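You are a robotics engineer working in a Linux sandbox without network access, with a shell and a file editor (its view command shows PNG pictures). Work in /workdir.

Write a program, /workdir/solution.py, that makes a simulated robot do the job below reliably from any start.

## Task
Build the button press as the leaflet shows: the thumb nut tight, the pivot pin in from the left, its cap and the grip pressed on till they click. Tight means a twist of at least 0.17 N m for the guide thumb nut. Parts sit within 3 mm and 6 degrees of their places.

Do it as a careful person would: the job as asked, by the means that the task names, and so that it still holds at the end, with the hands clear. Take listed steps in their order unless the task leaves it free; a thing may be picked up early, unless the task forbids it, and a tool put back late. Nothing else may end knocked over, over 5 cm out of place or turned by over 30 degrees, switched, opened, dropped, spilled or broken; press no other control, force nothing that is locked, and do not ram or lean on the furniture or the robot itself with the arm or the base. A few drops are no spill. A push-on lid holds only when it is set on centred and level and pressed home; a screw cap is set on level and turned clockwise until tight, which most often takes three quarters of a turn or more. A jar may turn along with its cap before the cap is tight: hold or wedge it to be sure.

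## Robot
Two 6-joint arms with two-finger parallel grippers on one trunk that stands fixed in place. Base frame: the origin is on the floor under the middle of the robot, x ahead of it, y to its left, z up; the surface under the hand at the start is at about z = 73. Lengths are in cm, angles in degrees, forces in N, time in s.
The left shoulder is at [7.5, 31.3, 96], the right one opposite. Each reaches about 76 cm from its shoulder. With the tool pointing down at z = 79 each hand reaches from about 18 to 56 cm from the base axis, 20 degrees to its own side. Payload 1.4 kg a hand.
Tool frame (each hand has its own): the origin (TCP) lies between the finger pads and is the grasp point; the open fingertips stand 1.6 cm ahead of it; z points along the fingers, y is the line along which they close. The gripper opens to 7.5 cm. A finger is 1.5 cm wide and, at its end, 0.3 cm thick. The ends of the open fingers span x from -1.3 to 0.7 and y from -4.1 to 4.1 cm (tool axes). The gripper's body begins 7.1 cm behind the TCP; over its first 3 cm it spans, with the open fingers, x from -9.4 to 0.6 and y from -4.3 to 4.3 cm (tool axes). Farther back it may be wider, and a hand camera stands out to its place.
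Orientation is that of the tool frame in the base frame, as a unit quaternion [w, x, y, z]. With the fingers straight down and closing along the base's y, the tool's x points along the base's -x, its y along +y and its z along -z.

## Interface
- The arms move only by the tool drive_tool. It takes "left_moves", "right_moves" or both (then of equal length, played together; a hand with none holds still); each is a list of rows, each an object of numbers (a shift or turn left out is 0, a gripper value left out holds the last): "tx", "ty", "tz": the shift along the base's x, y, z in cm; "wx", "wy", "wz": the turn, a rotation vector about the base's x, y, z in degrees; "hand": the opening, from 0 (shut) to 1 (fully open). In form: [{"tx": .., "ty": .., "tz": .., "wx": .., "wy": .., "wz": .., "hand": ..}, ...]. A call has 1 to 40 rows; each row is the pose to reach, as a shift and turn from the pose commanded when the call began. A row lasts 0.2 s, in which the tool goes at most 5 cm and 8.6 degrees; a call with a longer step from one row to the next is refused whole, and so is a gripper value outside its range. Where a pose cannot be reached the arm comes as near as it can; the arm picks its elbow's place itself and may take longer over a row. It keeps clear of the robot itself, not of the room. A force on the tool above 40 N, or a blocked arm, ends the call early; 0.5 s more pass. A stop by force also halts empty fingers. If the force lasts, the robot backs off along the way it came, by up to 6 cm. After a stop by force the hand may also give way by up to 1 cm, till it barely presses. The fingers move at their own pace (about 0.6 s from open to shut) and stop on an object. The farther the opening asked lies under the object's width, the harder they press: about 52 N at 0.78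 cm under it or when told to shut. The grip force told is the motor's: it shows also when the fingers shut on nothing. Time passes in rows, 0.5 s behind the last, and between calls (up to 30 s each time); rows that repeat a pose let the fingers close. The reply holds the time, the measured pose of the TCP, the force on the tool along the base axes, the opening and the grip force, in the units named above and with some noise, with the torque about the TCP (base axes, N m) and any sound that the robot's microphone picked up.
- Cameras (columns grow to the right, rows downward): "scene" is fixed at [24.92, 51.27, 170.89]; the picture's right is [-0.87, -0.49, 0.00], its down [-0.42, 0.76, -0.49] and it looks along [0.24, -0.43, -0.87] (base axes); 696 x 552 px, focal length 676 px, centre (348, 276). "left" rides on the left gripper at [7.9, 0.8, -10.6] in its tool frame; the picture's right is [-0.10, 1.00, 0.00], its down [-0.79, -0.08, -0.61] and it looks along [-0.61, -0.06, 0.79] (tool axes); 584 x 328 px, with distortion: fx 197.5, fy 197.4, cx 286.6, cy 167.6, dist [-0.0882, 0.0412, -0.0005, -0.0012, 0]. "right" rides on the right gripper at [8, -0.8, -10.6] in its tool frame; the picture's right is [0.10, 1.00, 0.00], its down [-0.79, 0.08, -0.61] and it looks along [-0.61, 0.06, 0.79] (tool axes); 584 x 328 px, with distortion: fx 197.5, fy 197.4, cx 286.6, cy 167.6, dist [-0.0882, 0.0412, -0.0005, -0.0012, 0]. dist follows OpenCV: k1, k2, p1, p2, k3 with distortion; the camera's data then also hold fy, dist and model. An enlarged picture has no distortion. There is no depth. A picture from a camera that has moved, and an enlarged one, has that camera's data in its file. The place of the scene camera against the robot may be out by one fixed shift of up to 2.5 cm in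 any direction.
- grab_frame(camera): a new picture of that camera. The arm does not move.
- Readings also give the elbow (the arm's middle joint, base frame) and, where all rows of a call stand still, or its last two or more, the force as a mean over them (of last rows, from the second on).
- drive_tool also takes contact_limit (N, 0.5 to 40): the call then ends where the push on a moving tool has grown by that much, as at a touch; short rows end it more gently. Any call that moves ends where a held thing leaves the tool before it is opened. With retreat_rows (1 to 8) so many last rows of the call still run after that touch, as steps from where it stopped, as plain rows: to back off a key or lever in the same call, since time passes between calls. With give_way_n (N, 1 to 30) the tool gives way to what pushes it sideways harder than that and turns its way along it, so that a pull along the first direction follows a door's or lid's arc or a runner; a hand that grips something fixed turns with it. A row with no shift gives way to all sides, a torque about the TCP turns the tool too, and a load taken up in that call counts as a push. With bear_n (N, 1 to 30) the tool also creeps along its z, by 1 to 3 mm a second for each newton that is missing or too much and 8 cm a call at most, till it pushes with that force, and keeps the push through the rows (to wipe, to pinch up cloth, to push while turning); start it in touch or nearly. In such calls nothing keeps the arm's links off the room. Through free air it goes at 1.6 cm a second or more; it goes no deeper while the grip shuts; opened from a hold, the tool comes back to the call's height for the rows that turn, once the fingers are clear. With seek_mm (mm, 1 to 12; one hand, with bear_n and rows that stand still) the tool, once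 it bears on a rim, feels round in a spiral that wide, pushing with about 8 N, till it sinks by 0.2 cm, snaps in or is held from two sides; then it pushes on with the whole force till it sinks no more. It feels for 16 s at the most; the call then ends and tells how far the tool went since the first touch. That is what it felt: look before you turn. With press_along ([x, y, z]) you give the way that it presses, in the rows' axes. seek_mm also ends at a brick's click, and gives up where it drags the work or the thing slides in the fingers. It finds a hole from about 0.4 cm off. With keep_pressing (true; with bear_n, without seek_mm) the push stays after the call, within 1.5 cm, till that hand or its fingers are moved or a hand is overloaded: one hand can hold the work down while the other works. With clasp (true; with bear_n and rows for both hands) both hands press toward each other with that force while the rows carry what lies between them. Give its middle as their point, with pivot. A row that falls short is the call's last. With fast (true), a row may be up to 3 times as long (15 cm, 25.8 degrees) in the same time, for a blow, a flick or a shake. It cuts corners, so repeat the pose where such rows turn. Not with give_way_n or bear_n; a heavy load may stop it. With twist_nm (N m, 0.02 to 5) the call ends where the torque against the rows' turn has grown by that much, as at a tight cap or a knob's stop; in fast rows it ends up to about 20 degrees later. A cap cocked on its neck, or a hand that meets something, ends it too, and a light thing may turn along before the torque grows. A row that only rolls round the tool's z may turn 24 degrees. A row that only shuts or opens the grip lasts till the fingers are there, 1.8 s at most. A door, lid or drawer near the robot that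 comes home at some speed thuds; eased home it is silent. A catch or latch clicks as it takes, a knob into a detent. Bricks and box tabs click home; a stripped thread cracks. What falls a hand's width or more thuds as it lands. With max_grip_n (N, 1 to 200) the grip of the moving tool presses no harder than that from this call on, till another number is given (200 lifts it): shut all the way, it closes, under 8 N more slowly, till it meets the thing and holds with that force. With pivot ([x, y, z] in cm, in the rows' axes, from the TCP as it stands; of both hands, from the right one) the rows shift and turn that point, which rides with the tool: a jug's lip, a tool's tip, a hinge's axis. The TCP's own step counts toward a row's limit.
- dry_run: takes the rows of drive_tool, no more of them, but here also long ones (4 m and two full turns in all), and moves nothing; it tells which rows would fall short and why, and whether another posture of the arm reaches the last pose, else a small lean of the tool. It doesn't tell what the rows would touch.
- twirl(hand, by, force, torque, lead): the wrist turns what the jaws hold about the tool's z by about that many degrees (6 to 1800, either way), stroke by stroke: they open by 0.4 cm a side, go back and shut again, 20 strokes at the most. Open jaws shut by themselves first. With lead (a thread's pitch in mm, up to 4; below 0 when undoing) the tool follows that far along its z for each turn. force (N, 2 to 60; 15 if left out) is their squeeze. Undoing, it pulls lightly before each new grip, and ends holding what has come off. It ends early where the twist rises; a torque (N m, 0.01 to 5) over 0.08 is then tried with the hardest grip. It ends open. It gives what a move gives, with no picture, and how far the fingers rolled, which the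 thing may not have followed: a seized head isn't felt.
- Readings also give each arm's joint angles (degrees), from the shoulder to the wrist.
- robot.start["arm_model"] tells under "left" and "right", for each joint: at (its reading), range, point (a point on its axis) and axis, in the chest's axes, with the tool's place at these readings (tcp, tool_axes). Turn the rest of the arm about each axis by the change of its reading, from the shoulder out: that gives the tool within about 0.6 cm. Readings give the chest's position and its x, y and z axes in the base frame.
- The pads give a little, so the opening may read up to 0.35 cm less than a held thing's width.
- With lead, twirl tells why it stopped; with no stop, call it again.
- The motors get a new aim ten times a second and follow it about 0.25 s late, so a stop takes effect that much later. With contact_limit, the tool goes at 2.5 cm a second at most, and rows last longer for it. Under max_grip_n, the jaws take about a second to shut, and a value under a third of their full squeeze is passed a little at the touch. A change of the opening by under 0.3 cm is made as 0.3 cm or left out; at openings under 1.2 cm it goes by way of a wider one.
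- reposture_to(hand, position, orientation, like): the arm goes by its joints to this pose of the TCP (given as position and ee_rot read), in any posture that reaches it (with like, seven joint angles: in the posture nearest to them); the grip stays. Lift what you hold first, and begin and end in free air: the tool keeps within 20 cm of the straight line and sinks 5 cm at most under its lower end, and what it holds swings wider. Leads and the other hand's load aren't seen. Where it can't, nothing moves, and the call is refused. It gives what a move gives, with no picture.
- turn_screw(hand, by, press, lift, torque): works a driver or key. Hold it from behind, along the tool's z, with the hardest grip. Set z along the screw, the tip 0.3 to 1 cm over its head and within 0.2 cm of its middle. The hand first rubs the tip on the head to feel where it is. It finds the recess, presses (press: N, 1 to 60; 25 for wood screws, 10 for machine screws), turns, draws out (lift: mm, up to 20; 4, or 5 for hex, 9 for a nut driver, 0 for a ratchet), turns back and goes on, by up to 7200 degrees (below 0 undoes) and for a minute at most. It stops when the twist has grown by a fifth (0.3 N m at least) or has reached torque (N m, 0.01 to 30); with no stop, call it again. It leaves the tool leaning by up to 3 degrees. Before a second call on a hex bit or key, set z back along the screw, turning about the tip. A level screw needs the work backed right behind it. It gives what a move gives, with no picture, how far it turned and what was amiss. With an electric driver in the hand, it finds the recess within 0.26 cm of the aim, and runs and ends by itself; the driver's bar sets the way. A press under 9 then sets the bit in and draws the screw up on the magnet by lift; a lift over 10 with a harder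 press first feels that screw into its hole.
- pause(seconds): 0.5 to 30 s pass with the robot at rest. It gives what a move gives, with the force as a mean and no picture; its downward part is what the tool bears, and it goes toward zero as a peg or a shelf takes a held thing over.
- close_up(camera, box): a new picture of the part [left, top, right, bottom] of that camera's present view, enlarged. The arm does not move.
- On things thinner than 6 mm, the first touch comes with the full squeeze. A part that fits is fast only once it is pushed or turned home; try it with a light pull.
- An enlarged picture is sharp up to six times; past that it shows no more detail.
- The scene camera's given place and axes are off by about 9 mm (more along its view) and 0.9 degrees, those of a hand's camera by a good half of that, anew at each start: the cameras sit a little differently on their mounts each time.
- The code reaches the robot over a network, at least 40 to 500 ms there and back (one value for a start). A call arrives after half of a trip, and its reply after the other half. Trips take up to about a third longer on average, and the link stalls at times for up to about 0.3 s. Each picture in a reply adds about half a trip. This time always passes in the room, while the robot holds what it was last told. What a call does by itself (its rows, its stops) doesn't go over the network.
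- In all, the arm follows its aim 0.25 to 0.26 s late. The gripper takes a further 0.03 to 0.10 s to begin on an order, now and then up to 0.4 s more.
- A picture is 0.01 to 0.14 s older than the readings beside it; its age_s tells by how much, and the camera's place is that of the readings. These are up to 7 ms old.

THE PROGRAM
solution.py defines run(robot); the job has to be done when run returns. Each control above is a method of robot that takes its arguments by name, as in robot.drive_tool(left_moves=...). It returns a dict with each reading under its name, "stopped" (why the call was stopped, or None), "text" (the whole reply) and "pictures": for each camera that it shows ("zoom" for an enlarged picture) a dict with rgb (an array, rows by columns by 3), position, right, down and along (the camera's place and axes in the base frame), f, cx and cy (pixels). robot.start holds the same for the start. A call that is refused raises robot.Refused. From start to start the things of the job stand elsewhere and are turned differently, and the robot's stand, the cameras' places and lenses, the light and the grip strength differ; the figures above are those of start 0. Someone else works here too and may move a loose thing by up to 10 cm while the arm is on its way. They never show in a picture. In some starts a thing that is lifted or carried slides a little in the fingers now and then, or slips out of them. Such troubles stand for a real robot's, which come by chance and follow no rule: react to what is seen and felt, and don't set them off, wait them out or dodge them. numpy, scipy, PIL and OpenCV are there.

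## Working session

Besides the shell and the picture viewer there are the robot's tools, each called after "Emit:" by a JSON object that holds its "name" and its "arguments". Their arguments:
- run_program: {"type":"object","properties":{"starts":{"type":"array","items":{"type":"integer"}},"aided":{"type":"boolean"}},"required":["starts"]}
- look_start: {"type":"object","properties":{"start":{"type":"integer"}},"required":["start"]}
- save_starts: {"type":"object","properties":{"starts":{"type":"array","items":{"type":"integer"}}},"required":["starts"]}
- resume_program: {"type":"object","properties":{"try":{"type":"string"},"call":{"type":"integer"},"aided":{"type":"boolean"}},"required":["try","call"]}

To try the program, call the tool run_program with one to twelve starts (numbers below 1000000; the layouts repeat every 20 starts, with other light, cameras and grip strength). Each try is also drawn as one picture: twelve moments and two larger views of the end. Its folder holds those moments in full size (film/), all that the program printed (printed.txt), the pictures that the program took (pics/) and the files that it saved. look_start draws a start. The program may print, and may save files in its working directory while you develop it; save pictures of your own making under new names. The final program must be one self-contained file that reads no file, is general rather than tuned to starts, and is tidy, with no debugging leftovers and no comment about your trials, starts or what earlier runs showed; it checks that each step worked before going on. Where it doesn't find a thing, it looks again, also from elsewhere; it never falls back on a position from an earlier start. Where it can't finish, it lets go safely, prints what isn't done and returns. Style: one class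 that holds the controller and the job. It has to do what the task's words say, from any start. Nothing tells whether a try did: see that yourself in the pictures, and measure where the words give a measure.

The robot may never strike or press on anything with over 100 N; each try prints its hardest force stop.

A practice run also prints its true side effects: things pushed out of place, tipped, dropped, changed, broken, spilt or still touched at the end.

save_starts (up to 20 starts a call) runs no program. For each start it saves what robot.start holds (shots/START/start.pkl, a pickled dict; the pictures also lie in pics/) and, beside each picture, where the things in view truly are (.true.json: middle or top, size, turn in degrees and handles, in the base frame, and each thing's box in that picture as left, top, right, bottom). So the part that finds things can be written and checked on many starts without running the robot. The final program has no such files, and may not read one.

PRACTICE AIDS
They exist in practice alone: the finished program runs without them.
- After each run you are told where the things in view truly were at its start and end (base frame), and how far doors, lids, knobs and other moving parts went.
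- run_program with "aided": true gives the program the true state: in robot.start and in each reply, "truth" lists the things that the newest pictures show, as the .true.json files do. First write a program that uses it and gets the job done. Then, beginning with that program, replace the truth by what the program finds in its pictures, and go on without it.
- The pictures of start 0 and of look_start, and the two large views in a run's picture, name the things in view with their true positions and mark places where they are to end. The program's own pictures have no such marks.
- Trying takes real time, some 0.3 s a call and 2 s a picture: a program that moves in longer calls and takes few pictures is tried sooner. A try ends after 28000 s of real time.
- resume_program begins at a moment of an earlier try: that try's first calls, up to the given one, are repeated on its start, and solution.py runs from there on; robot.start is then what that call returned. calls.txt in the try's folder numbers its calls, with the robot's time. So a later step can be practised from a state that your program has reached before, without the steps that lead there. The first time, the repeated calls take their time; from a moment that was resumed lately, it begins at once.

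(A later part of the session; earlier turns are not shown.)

```bash
cd /workdir; ls; wc -l src/*.py dev/*.py; cat build.py
```

```text
build.py
dev
pics
runs
shots
solution.py
src
start0
   239 src/a_space.py
   259 src/b_vision.py
   176 src/c_things.py
   526 src/d_core.py
   384 src/e_parts.py
    32 dev/ba.py
    44 dev/ba2.py
    77 dev/base.py
    48 dev/geom.py
    60 dev/kin.py
    24 dev/lay.py
    16 dev/mont.py
    18 dev/off.py
    14 dev/plot.py
    12 dev/show.py
  1584 dev/sol.py
   101 dev/spy.py
    15 dev/t1.py
    33 dev/t10.py
    24 dev/t11.py
    20 dev/t12.py
    27 dev/t13.py
    10 dev/t14.py
    22 dev/t2.py
    21 dev/t3.py
    15 dev/t4.py
    21 dev/t5.py
    29 dev/t6.py
    25 dev/t7.py
    15 dev/t7b.py
    20 dev/t8.py
    36 dev/t9.py
   141 dev/vis.py
  4088 total
#!/usr/bin/env python3
"""build.py [tail.py]: src/*.py -> dev/sol.py and solution.py (with the dev tail if given)"""
import sys,glob
code=''.join(open(f).read() for f in sorted(glob.glob('/workdir/src/*.py')))
open('/workdir/dev/sol.py','w').write(code)
if len(sys.argv)>1: code+='\n\n'+open('/workdir/dev/spy.py').read()+'\n'+open(sys.argv[1]).read()
open('/workdir/solution.py','w').write(code)
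```

```bash
cd /workdir; cat src/a_space.py src/b_vision.py
```

```text
"""Builds the button press of the leaflet with two arms. Lengths in cm, angles in degrees, forces in N."""
from collections import namedtuple

import cv2
import numpy as np
from scipy.spatial import ConvexHull
from scipy.spatial.transform import Rotation

# ---------------------------------------------------------------- poses

X, Y, Z = np.eye(3)


def unit(v):
    v = np.asarray(v, float)
    return v / np.maximum(np.linalg.norm(v, axis=-1, keepdims=True), 1e-12)


def turn(axis, degrees):
    """Rotation matrices about the axis of that number."""
    a = np.radians(np.asarray(degrees, float))
    i, j = (axis + 1) % 3, (axis + 2) % 3
    R = np.zeros(a.shape + (3, 3))
    R[..., axis, axis] = 1
    R[..., i, i] = R[..., j, j] = np.cos(a)
    R[..., j, i] = np.sin(a)
    R[..., i, j] = -np.sin(a)
    return R


def pose(R=np.eye(3), p=(0, 0, 0)):
    R, p = np.asarray(R, float), np.asarray(p, float)
    T = np.zeros(np.broadcast_shapes(R.shape[:-2], p.shape[:-1]) + (4, 4))
    T[..., :3, :3], T[..., :3, 3], T[..., 3, 3] = R, p, 1
    return T


def shift(*p):
    return pose(p=p[0] if len(p) == 1 else p)


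def inverse(T):
    R = np.swapaxes(T[..., :3, :3], -1, -2)
    return pose(R, -(R @ T[..., :3, 3:])[..., 0])


def apply(T, points):
    """Points carried by a pose; many poses give one set of points each."""
    points = np.asarray(points, float)
    return points @ np.swapaxes(T[..., :3, :3], -1, -2) + (T[..., :3, 3] if points.ndim == 1 else T[..., None, :3, 3])


def rotvec(R):
    return Rotation.from_matrix(R).as_rotvec(degrees=True)


def rotation(v):
    return Rotation.from_rotvec(v, degrees=True).as_matrix()


def nudge(T, d):
    """The pose moved by a shift and a turn in its own axes."""
    return T @ pose(rotation(d[..., 3:]), d[..., :3])


def between(A, B):
    """The nudge that takes A to B."""
    D = inverse(A) @ B
    return np.concatenate([D[..., :3, 3], rotvec(D[..., :3, :3])], -1)


def blend(A, B, count):
    """Poses on the straight way from A to B, without A."""
    return nudge(A, np.arange(1, count + 1)[:, None] / count * between(A, B))


def along(z, at=(0, 0, 0)):
    """A pose whose z axis is the given one."""
    z = unit(z)
    x = unit(np.cross(Y if abs(z[1]) < .9 else -Z, z))
    return pose(np.array([x, np.cross(z, x), z]).T, at)


def heading(v):
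    return np.degrees(np.arctan2(v[..., 1], v[..., 0]))


def angle(a, b):
    return np.degrees(np.arccos(np.clip((unit(a) * unit(b)).sum(-1), -1, 1)))


def wrap(degrees):
    return (degrees + 180) % 360 - 180


# ---------------------------------------------------------------- the arms

SIDE = {'left': 1, 'right': -1}
OTHER = {'left': 'right', 'right': 'left'}
LOWEST = np.array([-148., -88, 2, -88, -88, -118])
HIGHEST = np.array([148., 118, 175, 88, 88, 118])
STIFFNESS = np.array([80., 80, 80, 10, 10, 10])
UPPER_ARM, FOREARM, ELBOW_BEND, WRIST_LINK = 26.4, 25.224, 13.761, 7.4
WRIST_TO_TOOL = np.array([4.4, 0, 16.63])
FINGERS_DOWN = np.diag([-1., 1, -1])
FULL_GAP = 7.5


def arm_base(hand):
    return np.array([6, 30 * SIDE[hand], 96.])


def chain(hand, q):
    """Tool pose, shoulder, elbow, end of the forearm and wrist for joint angles."""
    a = np.radians(q)
    out = np.stack([np.cos(a[..., 0]), np.sin(a[..., 0]), 0 * a[..., 0]], -1)

    def link(pitch):
        return np.sin(pitch)[..., None] * out + np.cos(pitch)[..., None] * Z

    pitch = a[..., 1:4].sum(-1)
    shoulder = arm_base(hand) + 2 * out
    elbow = shoulder + UPPER_ARM * link(a[..., 1])
    cuff = elbow + FOREARM * link(a[..., 1] + a[..., 2] - np.radians(ELBOW_BEND))
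    wrist = cuff + WRIST_LINK * link(pitch)
    R = turn(2, q[..., 0]) @ turn(1, np.degrees(pitch) - 180) @ turn(0, q[..., 4]) @ turn(2, q[..., 5]) @ FINGERS_DOWN
    return pose(R, wrist + R @ WRIST_TO_TOOL), shoulder, elbow, cuff, wrist


def forward(hand, q):
    return chain(hand, np.asarray(q, float))[0]


def joints_for(hand, T):
    """Joint angles for tool poses, and the degrees left to the nearest limit (below 0: out of reach)."""
    R = T[..., :3, :3]
    wrist = T[..., :3, 3] - R @ WRIST_TO_TOOL - arm_base(hand)
    swing = heading(wrist)
    M = turn(2, -swing) @ R @ FINGERS_DOWN
    pitch = np.arctan2(M[..., 0, 2], M[..., 2, 2])
    out = np.hypot(wrist[..., 0], wrist[..., 1]) - 2 + WRIST_LINK * np.sin(pitch)
    up = wrist[..., 2] + WRIST_LINK * np.cos(pitch)
    cos = (out ** 2 + up ** 2 - UPPER_ARM ** 2 - FOREARM ** 2) / (2 * UPPER_ARM * FOREARM)
    bend = np.arccos(np.clip(cos, -1, 1))
    lift = np.degrees(np.arctan2(out, up) - np.arctan2(FOREARM * np.sin(bend), UPPER_ARM + FOREARM * np.cos(bend)))
    elbow = np.degrees(bend) + ELBOW_BEND
    q = np.stack([swing, lift, elbow, np.degrees(pitch) + 180 - lift - elbow,
                  -np.degrees(np.arcsin(np.clip(M[..., 1, 2], -1, 1))),
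                  np.degrees(np.arctan2(M[..., 1, 0], M[..., 1, 1]))], -1)
    spare = np.minimum(q - LOWEST, HIGHEST - q).min(-1)
    return q, np.minimum(spare, np.where(cos > 1, -10 - 100 * (cos - 1), (np.degrees(bend) - 18) / 2))


def jacobian(hand, q, point):
    """Motion of a point of the tool (cm, then degrees) for one degree of each joint."""
    T, shoulder, elbow, cuff, wrist = chain(hand, q)
    R = turn(2, q[0])
    axes = np.array([Z, R[:, 1], R[:, 1], R[:, 1], R @ turn(1, q[1:4].sum() - 180)[:, 0], -T[:3, 2]])
    arms = apply(T, point) - np.array([arm_base(hand), shoulder, elbow, cuff, wrist, wrist])
    return np.r_[np.radians(np.cross(axes, arms)).T, axes.T]


def give(hand, q, point, force, torque=(0, 0, 0)):
    """Degrees by which the joints' aims must lead so that a point of the tool pushes with that force."""
    J = jacobian(hand, q, point)
    return np.degrees((np.degrees(J[:3]).T @ force / 100 + J[3:].T @ torque) / STIFFNESS)


def tool_axes(yaw, tilt, roll=0):
    """Fingers down, tilted forward toward the heading yaw, and rolled about themselves."""
    return turn(2, yaw) @ turn(1, -np.asarray(tilt, float)) @ turn(2, roll) @ FINGERS_DOWN


FINGER = np.array([  # z, lowest x, thickness
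    (1.6, -.6, .35), (1.1, -1.05, .42), (.5, -1.6, .52), (-.4, -2.45, .68), (-1.4, -3.4, .85),
    (-2.6, -4.65, 1.45), (-3.9, -6, 2.1), (-5.2, -7.35, 2.7), (-6.5, -8.7, 3.3)])
FINGER_EDGE = .65


def hand_balls(hand, gap):
    """Balls that cover a hand: middle in tool axes, radius, and the spare room that counts as ample."""
    rows = [(x, side * (gap / 2 + y), z, .05 + .06 * (1.6 - z), .1 + .15 * (1.6 - z))
            for z, low, thick in FINGER for x in np.linspace(low, FINGER_EDGE, 2 + int(-low / 1.6))
            for y in (0, thick) for side in (-1, 1)]
    rows += [(x, y, z, .5, 1.2) for x in np.linspace(-9.4, .6, 5) for y in np.linspace(-4.3, 4.3, 5) for z in (-7.1, -10.1)]
    rows += [(-4.4, 0, z, 4, 1.5) for z in (-12, -15, -18)]
    rows += [(x, .09 * x * SIDE[hand], -12.4, 1, 1) for x in np.linspace(0, 7, 6)]
    return np.array(rows + [(8.7, .8 * SIDE[hand], -11.7, 2.1, 1)])


def arm_balls(hand, q):
    """Middles of the balls that cover the arm's links; each has the radius LINK_RADIUS."""
    _, shoulder, elbow, cuff, wrist = chain(hand, q)
    outward = turn(2, q[..., 0]) @ turn(1, q[..., 1:4].sum(-1) - 180)[..., :1]
    return np.stack([elbow + (cuff - elbow) * f for f in np.linspace(0, 1, 6)]
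                    + [(shoulder + elbow) / 2, wrist, wrist + 4.5 * outward[..., 0]], -2)


LINK_RADIUS = 4.8

# ---------------------------------------------------------------- obstacles

Box = namedtuple('Box', 'pose half round')


def box_of(x, y, z, rounding=0.):
    low, high = np.array([x, y, z], float).T
    return Box(shift((low + high) / 2), (high - low) / 2, rounding)


def post(radius, z, x=0., y=0.):
    return box_of((x - radius, x + radius), (y - radius, y + radius), z, radius)


def bar(a, b, radius):
    return Box(along(b - a, (a + b) / 2), np.array([radius, radius, np.linalg.norm(b - a) / 2 + radius]), radius)


def boxes_at(T, boxes):
    return [b._replace(pose=T @ b.pose) for b in boxes]


def distance(points, boxes, far=9.):
    """Signed distance of points to the nearest box, up to far."""
    flat = points.reshape(-1, 3).astype(np.float32)
    best = np.full(len(flat), far, np.float32)
    columns = np.ascontiguousarray(flat.T)
    for b in boxes:
        middle, reach = b.pose[:3, 3], np.abs(b.pose[:3, :3]) @ b.half + far
        near = np.flatnonzero((np.abs(columns - np.float32(middle)[:, None]) < reach[:, None]).all(0))
        if len(near):
            local = np.float32(b.pose[:3, :3].T) @ (columns[:, near] - np.float32(middle)[:, None])
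            x, y, z = np.abs(local) - np.float32(b.half - [b.round, b.round, 0])[:, None]
            side = np.hypot(np.maximum(x, 0), np.maximum(y, 0)) + np.minimum(np.maximum(x, y), 0) - np.float32(b.round)
            d = np.hypot(np.maximum(side, 0), np.maximum(z, 0)) + np.minimum(np.maximum(side, z), 0)
            best[near] = np.minimum(best[near], d)
    return best.reshape(points.shape[:-1])


# ---------------------------------------------------------------- shapes, as the cameras see them
# A shape holds points on its edges (with their direction), cones (whose outline depends on the view)
# and convex solids (which hide what lies behind them).

FACES = 14
NOTHING = dict(edges=np.zeros((0, 6)), cones=np.zeros((0, 9)), solids=np.zeros((0, FACES + 2, 4)))


def join(*shapes):
    return {k: np.concatenate([NOTHING[k]] + [s[k] for s in shapes if k in s]) for k in NOTHING}


def moved(T, shape):
    edges, cones, solids = join(shape).values()
    R = T[:3, :3].T
    normals = solids[..., :3] @ R
    return dict(edges=np.c_[apply(T, edges[:, :3]), edges[:, 3:] @ R],
                cones=np.c_[apply(T, cones[:, :3]), cones[:, 3:6] @ R, cones[:, 6:]],
                solids=np.concatenate([normals, solids[..., 3:] + (normals @ T[:3, 3])[..., None]], -1))


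def wire(points, step=.25):
    points, edges = np.array(points, float), []
        n = max(1, round(np.linalg.norm(b - a) / step))
        edges.append(np.c_[a + (np.arange(n)[:, None] + .5) / n * (b - a), np.tile(unit(b - a), (n, 1))])
    return dict(edges=np.vstack(edges))


def ring(radius, at, axis=Z, step=.12):
    a = np.linspace(0, 2 * np.pi, max(16, round(2 * np.pi * radius / step)), endpoint=False)
    edges = np.c_[radius * np.cos(a), radius * np.sin(a), 0 * a, -np.sin(a), np.cos(a), 0 * a]
    return moved(along(axis, at), dict(edges=edges))


def solid(planes):
    planes = np.array(planes, float)
    planes /= np.linalg.norm(planes[:, :3], axis=1)[:, None]
    return dict(solids=planes[np.arange(FACES + 2) % len(planes)][None])


def hull(points):
    return solid(np.unique(ConvexHull(points).equations.round(4), axis=0) * [1, 1, 1, -1])


def block(x, y, z):
    return solid([(-1, 0, 0, -x[0]), (1, 0, 0, x[1]), (0, -1, 0, -y[0]), (0, 1, 0, y[1]), (0, 0, -1, -z[0]), (0, 0, 1, z[1])])


def loop(x, y, z):
    return [(x[0], y[0], z), (x[1], y[0], z), (x[1], y[1], z), (x[0], y[1], z), (x[0], y[0], z)]


def brick(x, y, z, step=.25):
    low, high = loop(x, y, z[0]), loop(x, y, z[1])
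    return join(block(x, y, z), wire(low, step), wire(high, step), *[wire(pair, step) for pair in zip(low[:4], high)])


def rod(a, b, radius):
    a, b = np.array(a, float), np.array(b, float)
    return dict(cones=np.r_[a, unit(b - a), radius, radius, np.linalg.norm(b - a)][None])


def lathe(profile, at=(0, 0, 0), axis=Z):
    """A turned shape from (radius, height) pairs."""
    shapes = [ring(r, (0, 0, z)) for r, z in profile]
    inset = np.cos(np.pi / FACES)
    for (r0, z0), (r1, z1) in zip(profile, profile[1:]):
        if z1 > z0:
            slope = (r1 - r0) / (z1 - z0)
            sides = [(np.cos(a), np.sin(a), -slope * inset, (r0 - slope * z0) * inset)
                     for a in np.arange(FACES) * 2 * np.pi / FACES]
            shapes += [dict(cones=np.array([[0, 0, z0, 0, 0, 1, r0, r1, z1 - z0]])),
                       solid(sides + [(0, 0, -1, -z0), (0, 0, 1, z1)])]
    return moved(along(axis, at), join(*shapes))


def shadow_of(boxes):
    """Boxes as a shape that only hides."""
    return join(*[moved(b.pose, block(*np.c_[-b.half, b.half])) for b in boxes])


def hidden(points, eye, solids, grow=-.015):
    """Which points have a solid between them and the eye."""
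    if not len(solids) or not len(points):
        return np.zeros(len(points), bool)
    normals, points = np.float32(solids[..., :3].reshape(-1, 3).T), np.float32(points)
    room = np.float32(solids[..., 3].ravel() + grow) - points @ normals
    rate = (np.float32(eye) - points) @ normals
    t = (room / np.where(np.abs(rate) < 1e-9, np.float32(1e-9), rate)).reshape(len(points), len(solids), -1)
    entering = rate.reshape(t.shape) <= -1e-9
    return (np.where(entering, t, 0).max(2) < np.where(entering, 1, t).min(2)).any(1)


def contour(shape, eye):
    """Edge points of a shape, with the outlines of its cones as the eye sees them."""
    edges = [shape['edges']]
    for cone in shape['cones']:
        foot, axis, (r0, r1, height) = cone[:3], cone[3:6], cone[6:]
        rise = (eye - foot) @ axis
        side = eye - foot - axis * rise
        cos = (r0 + (r1 - r0) / height * rise) / max(np.linalg.norm(side), 1e-9)
        if abs(cos) < 1:
            f = np.linspace(0, 1, 2 * max(1, round(height / (.1 if height < 3 else .25))) + 1)[1::2, None]
            side = unit(side)
            across = np.sqrt(1 - cos ** 2) * np.cross(axis, side)
            for out in (side * cos + across, side * cos - across):
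                line = axis * height + out * (r1 - r0)
                edges.append(np.c_[foot + out * r0 + f * line, np.tile(unit(line), (len(f), 1))])
    return np.vstack(edges)


# ---------------------------------------------------------------- matching shapes to pictures
# A view is a dict: the picture, its gradients, the lens, the camera's pose and the cover that may hide things.

Match = namedtuple('Match', 'pose score count information')


def make_view(picture, camera):
    rgb = np.asarray(picture['rgb'])
    image = cv2.GaussianBlur(np.log(rgb.astype(np.float32) + 25), (0, 0), 1.)
    gx, gy = cv2.Sobel(image, -1, 1, 0, scale=1 / 8), cv2.Sobel(image, -1, 0, 1, scale=1 / 8)
    total = np.ones((1, 3), np.float32)
    tensor = cv2.merge([cv2.transform(product, total) for product in (gx * gx, gx * gy, gy * gy)])
    grain = np.sqrt(np.percentile(tensor[::3, ::3, 0] + tensor[::3, ::3, 2], 40))
    return dict(rgb=rgb, tensor=tensor, grain=max(.002, 1.5 * float(grain)), camera=camera, cover=NOTHING, maps={},
                f=picture['f'], centre=np.array([picture['cx'], picture['cy']]) - .5, size=np.array(rgb.shape[1::-1]))


def project(view, points):
    seen = apply(inverse(view['camera']), points)
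    return view['centre'] + view['f'] * seen[..., :2] / np.maximum(seen[..., 2:], .5)


def on_level(view, pixels, z):
    """Where the rays through pixels meet the height z."""
    pixels = np.asarray(pixels, float)
    rays = np.concatenate([(pixels - view['centre']) / view['f'], np.ones(pixels.shape[:-1] + (1,))], -1)
    rays, eye = rays @ view['camera'][:3, :3].T, view['camera'][:3, 3]
    return eye + rays * (z - eye[2]) / np.minimum(rays[..., 2:], -1e-3)


def in_view(view, points, border=3):
    uv = project(view, points)
    ahead = (points - view['camera'][:3, 3]) @ view['camera'][:3, 2] > 2
    return ahead & ((uv > border) & (uv < view['size'] - 1 - border)).all(-1)


def outline(shape, T, view, border=3):
    """The edge points of a shape at T that the view shows."""
    eye = apply(inverse(T), view['camera'][:3, 3])
    edges = contour(shape, eye)
    edges = edges[in_view(view, apply(T, edges[:, :3]), border)]
    edges = edges[np.abs((unit(eye - edges[:, :3]) * edges[:, 3:]).sum(1)) < .97]
    edges = edges[~hidden(edges[:, :3], eye, shape['solids'])]
    return edges[~hidden(apply(T, edges[:, :3]), view['camera'][:3, 3], view['cover']['solids'], .03)]


def pixels_of(view, T, edges):
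    """Pixels of edge points and the normals there."""
    uv = project(view, apply(T, edges[:, :3]))
    tangent = unit(project(view, apply(T, edges[:, :3] + .01 * edges[:, 3:])) - uv)
    return uv, np.c_[-tangent[:, 1], tangent[:, 0]]


def contrast(tensor, nx, ny):
    across = tensor[..., 0] * nx * nx + 2 * tensor[..., 1] * nx * ny + tensor[..., 2] * ny * ny
    return np.sqrt(np.maximum(3 * across - 2 * (tensor[..., 0] + tensor[..., 2]), 0))


def strength(view, value):
    value = np.maximum(value - .7 * view['grain'], 0)
    return value / (value + 2.5 * view['grain'])


def crossings(view, uv, normals, reach):
    """Offsets and strengths of the picture's edges along each normal."""
    steps = np.arange(-reach - 1, reach + 2.)
    grid = np.float32(uv[:, None] + normals[:, None] * steps[:, None])
    tangent = np.float32(normals[:, None, ::-1] * [1, -1])
    tensor = sum(cv2.remap(view['tensor'], grid + k * tangent, None, cv2.INTER_LINEAR) for k in (-2, 0, 2)) / 3
    value = contrast(tensor, normals[:, :1], normals[:, 1:])
    before, here, after = value[:, :-2], value[:, 1:-1], value[:, 2:]
    peak = (here >= before) & (here > after)
    fine = .5 * (before - after) / np.minimum(before - 2 * here + after, -1e-9)
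    return steps[1:-1] + np.where(peak, fine, 0), np.where(peak, strength(view, here), 0)


def fit(shape, T, view, trust, widths=(4, 2, 1)):
    """Draws a shape's edges onto those of the view; trust is the information of the pose T, in its own axes."""
    prior = T
    for width in widths:
        edges = outline(shape, T, view)
        if not len(edges):
            return Match(T, 0., 0, np.zeros((6, 6)))
        points, (uv, normals) = edges[:, :3], pixels_of(view, T, edges)
        offsets, strengths = crossings(view, uv, normals, int(2.5 * width + 2))
        for _ in range(4):
            M = inverse(view['camera']) @ T
            seen = apply(M, points)
            errors = offsets - ((project(view, apply(T, points)) - uv) * normals).sum(1)[:, None]
            likeness = strengths * np.exp(-.5 * (errors / width) ** 2)
            best = np.arange(len(points)), likeness.argmax(1)
            J = (np.c_[normals, -(normals * seen[:, :2]).sum(1) / seen[:, 2]] * view['f'] / seen[:, 2:]) @ M[:3, :3]
            J = np.c_[J, np.radians(np.cross(points, J))]
            weight = .3 * likeness[best] / width ** 2
            information = J.T @ (J * weight[:, None])
            T = nudge(T, np.linalg.solve(information + trust, J.T @ (weight * errors[best]) - trust @ between(prior, T)))
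    return Match(T, float(likeness[best].mean()), len(points), information)


def trust_of(*spread):
    return np.diag(1 / np.array(spread, float) ** 2)


def edge_maps(view, cell):
    """Edge strength in eight directions, pooled over cells of that many pixels."""
    if cell not in view['maps']:
        maps = [strength(view, contrast(view['tensor'], np.float32(np.cos(a)), np.float32(np.sin(a))))
                for a in np.arange(8) * np.pi / 8]
        view['maps'][cell] = [cv2.dilate(m, np.ones((cell + 1, cell + 1), np.uint8))[::cell, ::cell] for m in maps]
    return view['maps'][cell]


def sweep(shape, T, view, reach, cell):
    """Scores of the shape's outline when it is slid over the picture by up to reach pixels."""
    edges = outline(shape, T, view, -(reach // 2))
    edges, n = edges[::len(edges) // 200 + 1], reach // cell
    total = np.zeros((2 * n + 1, 2 * n + 1), np.float32)
    if len(edges) < 10:
        return total
    uv, normals = pixels_of(view, T, edges)
    maps = edge_maps(view, cell)
    rows, columns = maps[0].shape
    for (x, y), k in zip(np.round(uv / cell).astype(int), np.round(heading(normals) / 22.5).astype(int) % 8):
        x0, x1, y0, y1 = max(x - n, 0), min(x + n + 1, columns), max(y - n, 0), min(y + n + 1, rows)
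        if x1 > x0 and y1 > y0:
            total[y0 - y + n:y1 - y + n, x0 - x + n:x1 - x + n] += maps[k][y0:y1, x0:x1]
    return total / len(edges)


def search(shape, poses, view, reach, trust, middle, level=False, cell=2, tries=4):
    """The best fit from several poses, each slid by up to reach cm across the view (with level: over the table)."""
    seeds = []
    for T in poses:
        centre = apply(T, middle)
        depth = max(apply(inverse(view['camera']), centre)[2], 3.)
        scores = sweep(shape, T, view, int(min(reach * view['f'] / depth, 300)) + cell, cell)
        peaks = np.argwhere((scores == cv2.dilate(scores, np.ones((5, 5)))) & (scores > .75 * scores.max()))
        for y, x in peaks[np.argsort(-scores[tuple(peaks.T)])[:tries]]:
            slide = (np.array([x, y]) - len(scores) // 2) * cell
            step = (on_level(view, project(view, centre) + slide, centre[2]) - centre if level
                    else view['camera'][:3, :2] @ slide * depth / view['f'])
            seeds.append((scores[y, x], shift(step) @ T))
    seeds.sort(key=lambda seed: -seed[0])
    fits = [fit(shape, T, view, trust, (1.5 * cell, 2, 1)) for _, T in seeds[:tries]]
    return max(fits, key=lambda match: match.score, default=Match(poses[0], 0., 0, np.zeros((6, 6))))
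```

```bash
cd /workdir; cat src/c_things.py
```

```text
# ---------------------------------------------------------------- the press and its parts
# Frame axes: origin on the table under the ram, x to the right and y to the back of the press.

TABLE, TABLE_FRONT = 73., 30.
WOOD = (-9, 12.5), (-6, 14.5), (.38, 3.5)
PLATE = (-4.5, 10), (-3.5, 13), (3.5, 5.7)
ARM = (-1.95, 1.95), (-2.1, 7.37), (14.5, 17.5)
CHEEK = (.89, 1.95), (3.62, 7.37), (17.5, 24.2)
STOP = (-.89, .89), (4.35, 7.37), (17.5, 21.73)
COLUMN = (-1.95, 1.95), (7.25, 12.5), (5.7, 17.5)
PIVOT = np.array([0, 5.5, 22.87])
STUD = np.array([6.64, 0, 7.85])
DOWEL = np.array([8.83, 0, 6.68])
FRAME_MIDDLE = np.array([1.75, 4.25, 0])


def frame_shape():
    (_, side), (nose, _), (under, top) = ARM
    (slot, _), (front, back), (_, crown) = CHEEK
    deck, (near, far) = PLATE[2][1], COLUMN[1]
    shapes = [brick(*PLATE), block(*np.array(WOOD) + [.06, -.06]), block(*ARM), block(*STOP),
              wire([(-side, front, top), (-side, nose, top), (side, nose, top), (side, front, top)]),
              wire([(-side, near - .5, under), (-side, nose, under), (side, nose, under), (side, near - .5, under)]),
              wire(loop(*STOP[:2], STOP[2][1])), ring(1.04, (0, 0, top)), ring(.64, (0, 0, deck)),
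              hull([(x, y, z) for x in (.1 - side, side - .1) for y, z in
                    [(near + .1, deck), (far - .1, deck), (far - .5, 13.5), (9.8, top - .7), (near + .1, top)]])]
    shapes += [lathe([(r, deck), (r, at[2])], (at[0], 0, 0)) for r, at in ((.27, STUD), (.3, DOWEL))]
    for s in (-1, 1):
        x = sorted((s * slot, s * side))
        shapes += [block(x, *CHEEK[1:]), wire(loop(x, CHEEK[1], crown)),
                   wire([(s * side, nose, under), (s * side, nose, top)]),
                   wire([(x[0], front, crown), (x[0], front, top), (x[1], front, top), (x[1], front, crown)]),
                   wire([(s * side, back, top), (s * side, back, crown)]),
                   wire([(s * slot, back, STOP[2][1]), (s * slot, back, crown)]),
                   ring(.44, PIVOT + s * side * X, X), ring(.44, PIVOT + s * slot * X, X),
                   rod((s * (side - .5), near + .5, deck + .5), (s * (side - .5), near + .5, 12), .5)]
    x, y, z = np.array(WOOD) + [.3, -.3]
    for level in z:
        corners = loop(x, y, level)
        shapes += [rod(a, b, .3) for a, b in zip(corners, corners[1:])]
    return join(*shapes)


FRAME_SHAPE = frame_shape()
FRAME_BOXES = [box_of(*WOOD), box_of(*PLATE), box_of(*ARM), box_of(*COLUMN), box_of(ARM[0], *CHEEK[1:]),
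               post(.3, (5.7, STUD[2]), STUD[0]), post(.3, (5.7, DOWEL[2]), DOWEL[0])]

# A part's origin is its leading end: it goes to its seat along its own -z, the last depth cm inside something.
# width is what the fingers close on, and the fingertips stay above hold (in the part's z).
Part = namedtuple('Part', 'shape boxes height width hold seat depth spins')


def turned_part(profile, rings, posts, width, hold, seat, depth):
    shape = join(lathe(profile), *[ring(r, (0, 0, z)) for r, z in rings])
    return Part(shape, [post(r, z) for r, *z in posts], profile[-1][1], width, (0, 0, hold), seat, depth, None)


PARTS = {
    'die': turned_part([(.6, 0), (.6, 1.1), (1.2, 1.1), (1.2, 2.47), (1.05, 2.7)], [(.85, 2.71)],
                       [(.6, 0, 1.1), (1.2, 1.1, 2.7)], 2.4, 1.35, shift(0, 0, 4.6), 1.1),
    'guide': Part(join(brick((-3.8, 3.1), (-2.2, 2.2), (0, .54), .15), brick((-3.8, -3.09), (-2.2, 2.2), (.54, 2.16), .15),
                       ring(.38, (0, 0, .54)), ring(.38, (2.2, 0, .54))),
                  [box_of((-3.8, 3.1), (-2.2, 2.2), (0, .54)), box_of((-3.8, -3.09), (-2.2, 2.2), (0, 2.16))],
                  2.16, 4.4, (-3.35, 0, .3), shift(STUD[0], 0, 5.7), 2.15, (0, 180)),
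    'nut': turned_part([(.64, 0), (.64, .75), (1.265, .75), (1.265, 1.8), (1.17, 1.9)], [(.43, 1.91)],
                       [(.64, 0, .75), (1.265, .75, 1.9)], 2.53, .65, shift(STUD[0], 0, 6.24), 1.61),
    'bush': turned_part([(.9, 0), (.99, .1), (.99, 2.88), (1.4, 2.88), (1.4, 3.51), (1.325, 3.6)], [(.85, 3.61)],
                        [(1, 0, 2.88), (1.4, 2.88, 3.6)], 2.8, 2.2, shift(0, 0, 14.62), 2.88),
    'spring': turned_part([(1.09, .1), (1.09, 2.4)], [(.84, 2.41)], [(1.1, 0, 2.4)], 2.2, .6, shift(0, 0, 18.22), 0.),
    'ram': turned_part([(.54, 0), (.695, .2), (.695, 9), (1.3, 9), (1.3, 9.88), (1.2, 10)], [],
                       [(.7, 0, 9), (1.3, 9, 10)], 2.6, 8.5, shift(0, 0, 11.62), 9.),
    'lever': Part(join(brick((-.8, .8), (-7.76, 1.8), (0, 2), .2), ring(.46, (.8, 0, 1), X), ring(.46, (-.8, 0, 1), X),
                       lathe([(.49, 7.76), (.49, 16.83), (.36, 17)], (0, 0, 1), -Y)),
                  [box_of((-.8, .8), (-7.76, 1.8), (0, 2)), box_of((-.5, .5), (-17, -7.76), (.5, 1.5))],
                  2., 1.6, (0, -5.2, .45), shift(0, PIVOT[1], 21.8), 2.4, (90, -90)),
    'pin': turned_part([(.32, 0), (.4, .1), (.4, 5), (1.01, 5), (1.01, 6.29), (.9, 6.4)], [],
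                       [(.4, 0, 5), (1.01, 5, 6.4)], 2.02, 5.15, along(-X, PIVOT + 3.05 * X), 5.),
    'cap': turned_part([(1.01, 0), (1.01, 1), (1, 1.45), (.8, 1.7)], [], [(1.01, 0, 1.7)],
                       2.02, .3, along(X, PIVOT + 1.95 * X), 1.1),
    'grip': turned_part([(1.09, 0), (1.09, 4.03), (1.5, 4.86), (1.65, 5.54), (1.39, 6.61), (.58, 7.2)], [(.63, -.01)],
                        [(1.09, 0, 4.2), (1.6, 4.2, 7.2)], 2.18, 1.9, along(-Y, PIVOT - 13 * Y), 4.)}

KNOB = PARTS['grip']._replace(width=3.3, hold=(0, 0, 4.4))  # the grip, held by its ball
PINCH = np.array([0, 0, .8])
MOST_LEAD = 10.8  # with its aim farther ahead, an arm counts as blocked
FRAME_BEARS = 9.  # push at the pivot that the frame takes without tipping

TILT = dict(die=-30, guide=-25, nut=0, pin=20, cap=20, grip=-45)  # liked between the tool's z and the part's -z
LIFT = dict(die=2., pin=3.3)  # out of the die block
RELEASE = dict(bush=.9, nut=1.6)  # height over the seat at which the fingers open
SQUEEZE = dict(spring=10)
ENTRY = dict(die=(.2, 10), guide=(.1, -6), nut=(.1, -8), bush=(.3, 10), ram=(.05, 3), lever=(.25, 10), pin=(.12, 10),
             cap=(.12, -10), grip=(.15, -8))  # cm short of the middle and degrees of lean with which a part first touches
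ENTERED = dict(nut=.3, cap=.3)
REST_TURNS = dict(guide=range(0, 360, 45), lever=range(-60, 61, 30), grip=range(-60, 61, 30))
DETOUR = 2.  # cost of setting a part down on the way

BLOCK_SIZE = (-8.5, 8.5), (-3, 3), (0, 3.2)


def finger_shape(gap):
    """The fingers and their rail as solids, in tool axes."""
    tip, knee, root = FINGER[[0, 4, -1]]
    return join(*[hull([(x, side * (gap / 2 + y), z) for z, low, thick in ends for x in (low, FINGER_EDGE) for y in (0, thick)])
                  for side in (-1, 1) for ends in ((tip, knee), (knee, root))], block((-9.4, .6), (-4.3, 4.3), (-10, -7)))


def finger_edges(gap):
    """The fingers' outline as their own camera sees it."""
    lines = [([(.65, .308, 1.4), (.65, .761, -1.114), (.65, 2.082, -4.25)], .15), ([(.65, .06, 1.6), (.65, .26, 1.6)], .03),
             ([(-.548, 0, 1.4), (-1.829, .011, 0), (-4.49, .192, -3)], .15)]
    return join(*[wire((np.array(line) + gap / 2 * Y) * [1, side, 1], step) for side in (-1, 1) for line, step in lines])


def grasp_poses(part, tilts, spins):
    """Tool poses in a part's axes: tilted from its -z toward the heading spin."""
    lean = np.sin(np.radians(tilts))
    R = tool_axes(spins, tilts)
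    tip = (np.array(part.hold) + .62 * np.abs(lean)[..., None] * Z
           + .7 * lean[..., None] * turn(2, spins)[..., 0])
    return pose(R, tip - 1.6 * R[..., 2])


TILTS = np.arange(-135, 136, 5.)


def grasp_table(part):
    """A part's grasps by kind; grasps of one kind differ only by a turn that leaves the part the same."""
    spins = part.spins
    grasps = grasp_poses(part, *np.meshgrid(TILTS, np.arange(-180, 180, 10.) if spins is None else spins, indexing='ij'))
    return grasps if spins is None else grasps.reshape(-1, 1, 4, 4)


GRASPS = {name: grasp_table(part) for name, part in PARTS.items()}


def corners_of(boxes):
    signs = np.array([(x, y, z) for x in (-1, 1) for y in (-1, 0, 1) for z in (-1, 1)])
    return np.vstack([apply(box.pose, signs * box.half) for box in boxes])


def middle_of(name):
    corners = corners_of(PARTS[name].boxes)
    return (corners.min(0) + corners.max(0)) / 2


def size_of(name):
    return np.ptp(corners_of(PARTS[name].boxes), axis=0).max()


def resting(name, R):
    """The part's pose when it rests on the table with its middle over the origin, turned about the upright by R."""
    T = pose(turn(0, 84), (0, 0, 1.09)) if name == 'grip' else np.eye(4)
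    return pose(R) @ shift(-apply(T, middle_of(name)) * [1, 1, 0]) @ T


def swung(T, middle, degrees):
    """The pose turned about the upright through a point of it."""
    centre = apply(T, middle)
    return shift(centre) @ pose(turn(2, degrees)) @ shift(-centre) @ T


def level_trust(T, cm, degrees):
    """Trust in the pose of a thing that rests on something level."""
    R = np.kron(np.eye(2), T[:3, :3])
    return R.T @ trust_of(cm, cm, .12, .3, .3, degrees) @ R


class Trouble(Exception):
    """A step did not work."""


class Lost(Trouble):
    """A thing is not where it was."""
```

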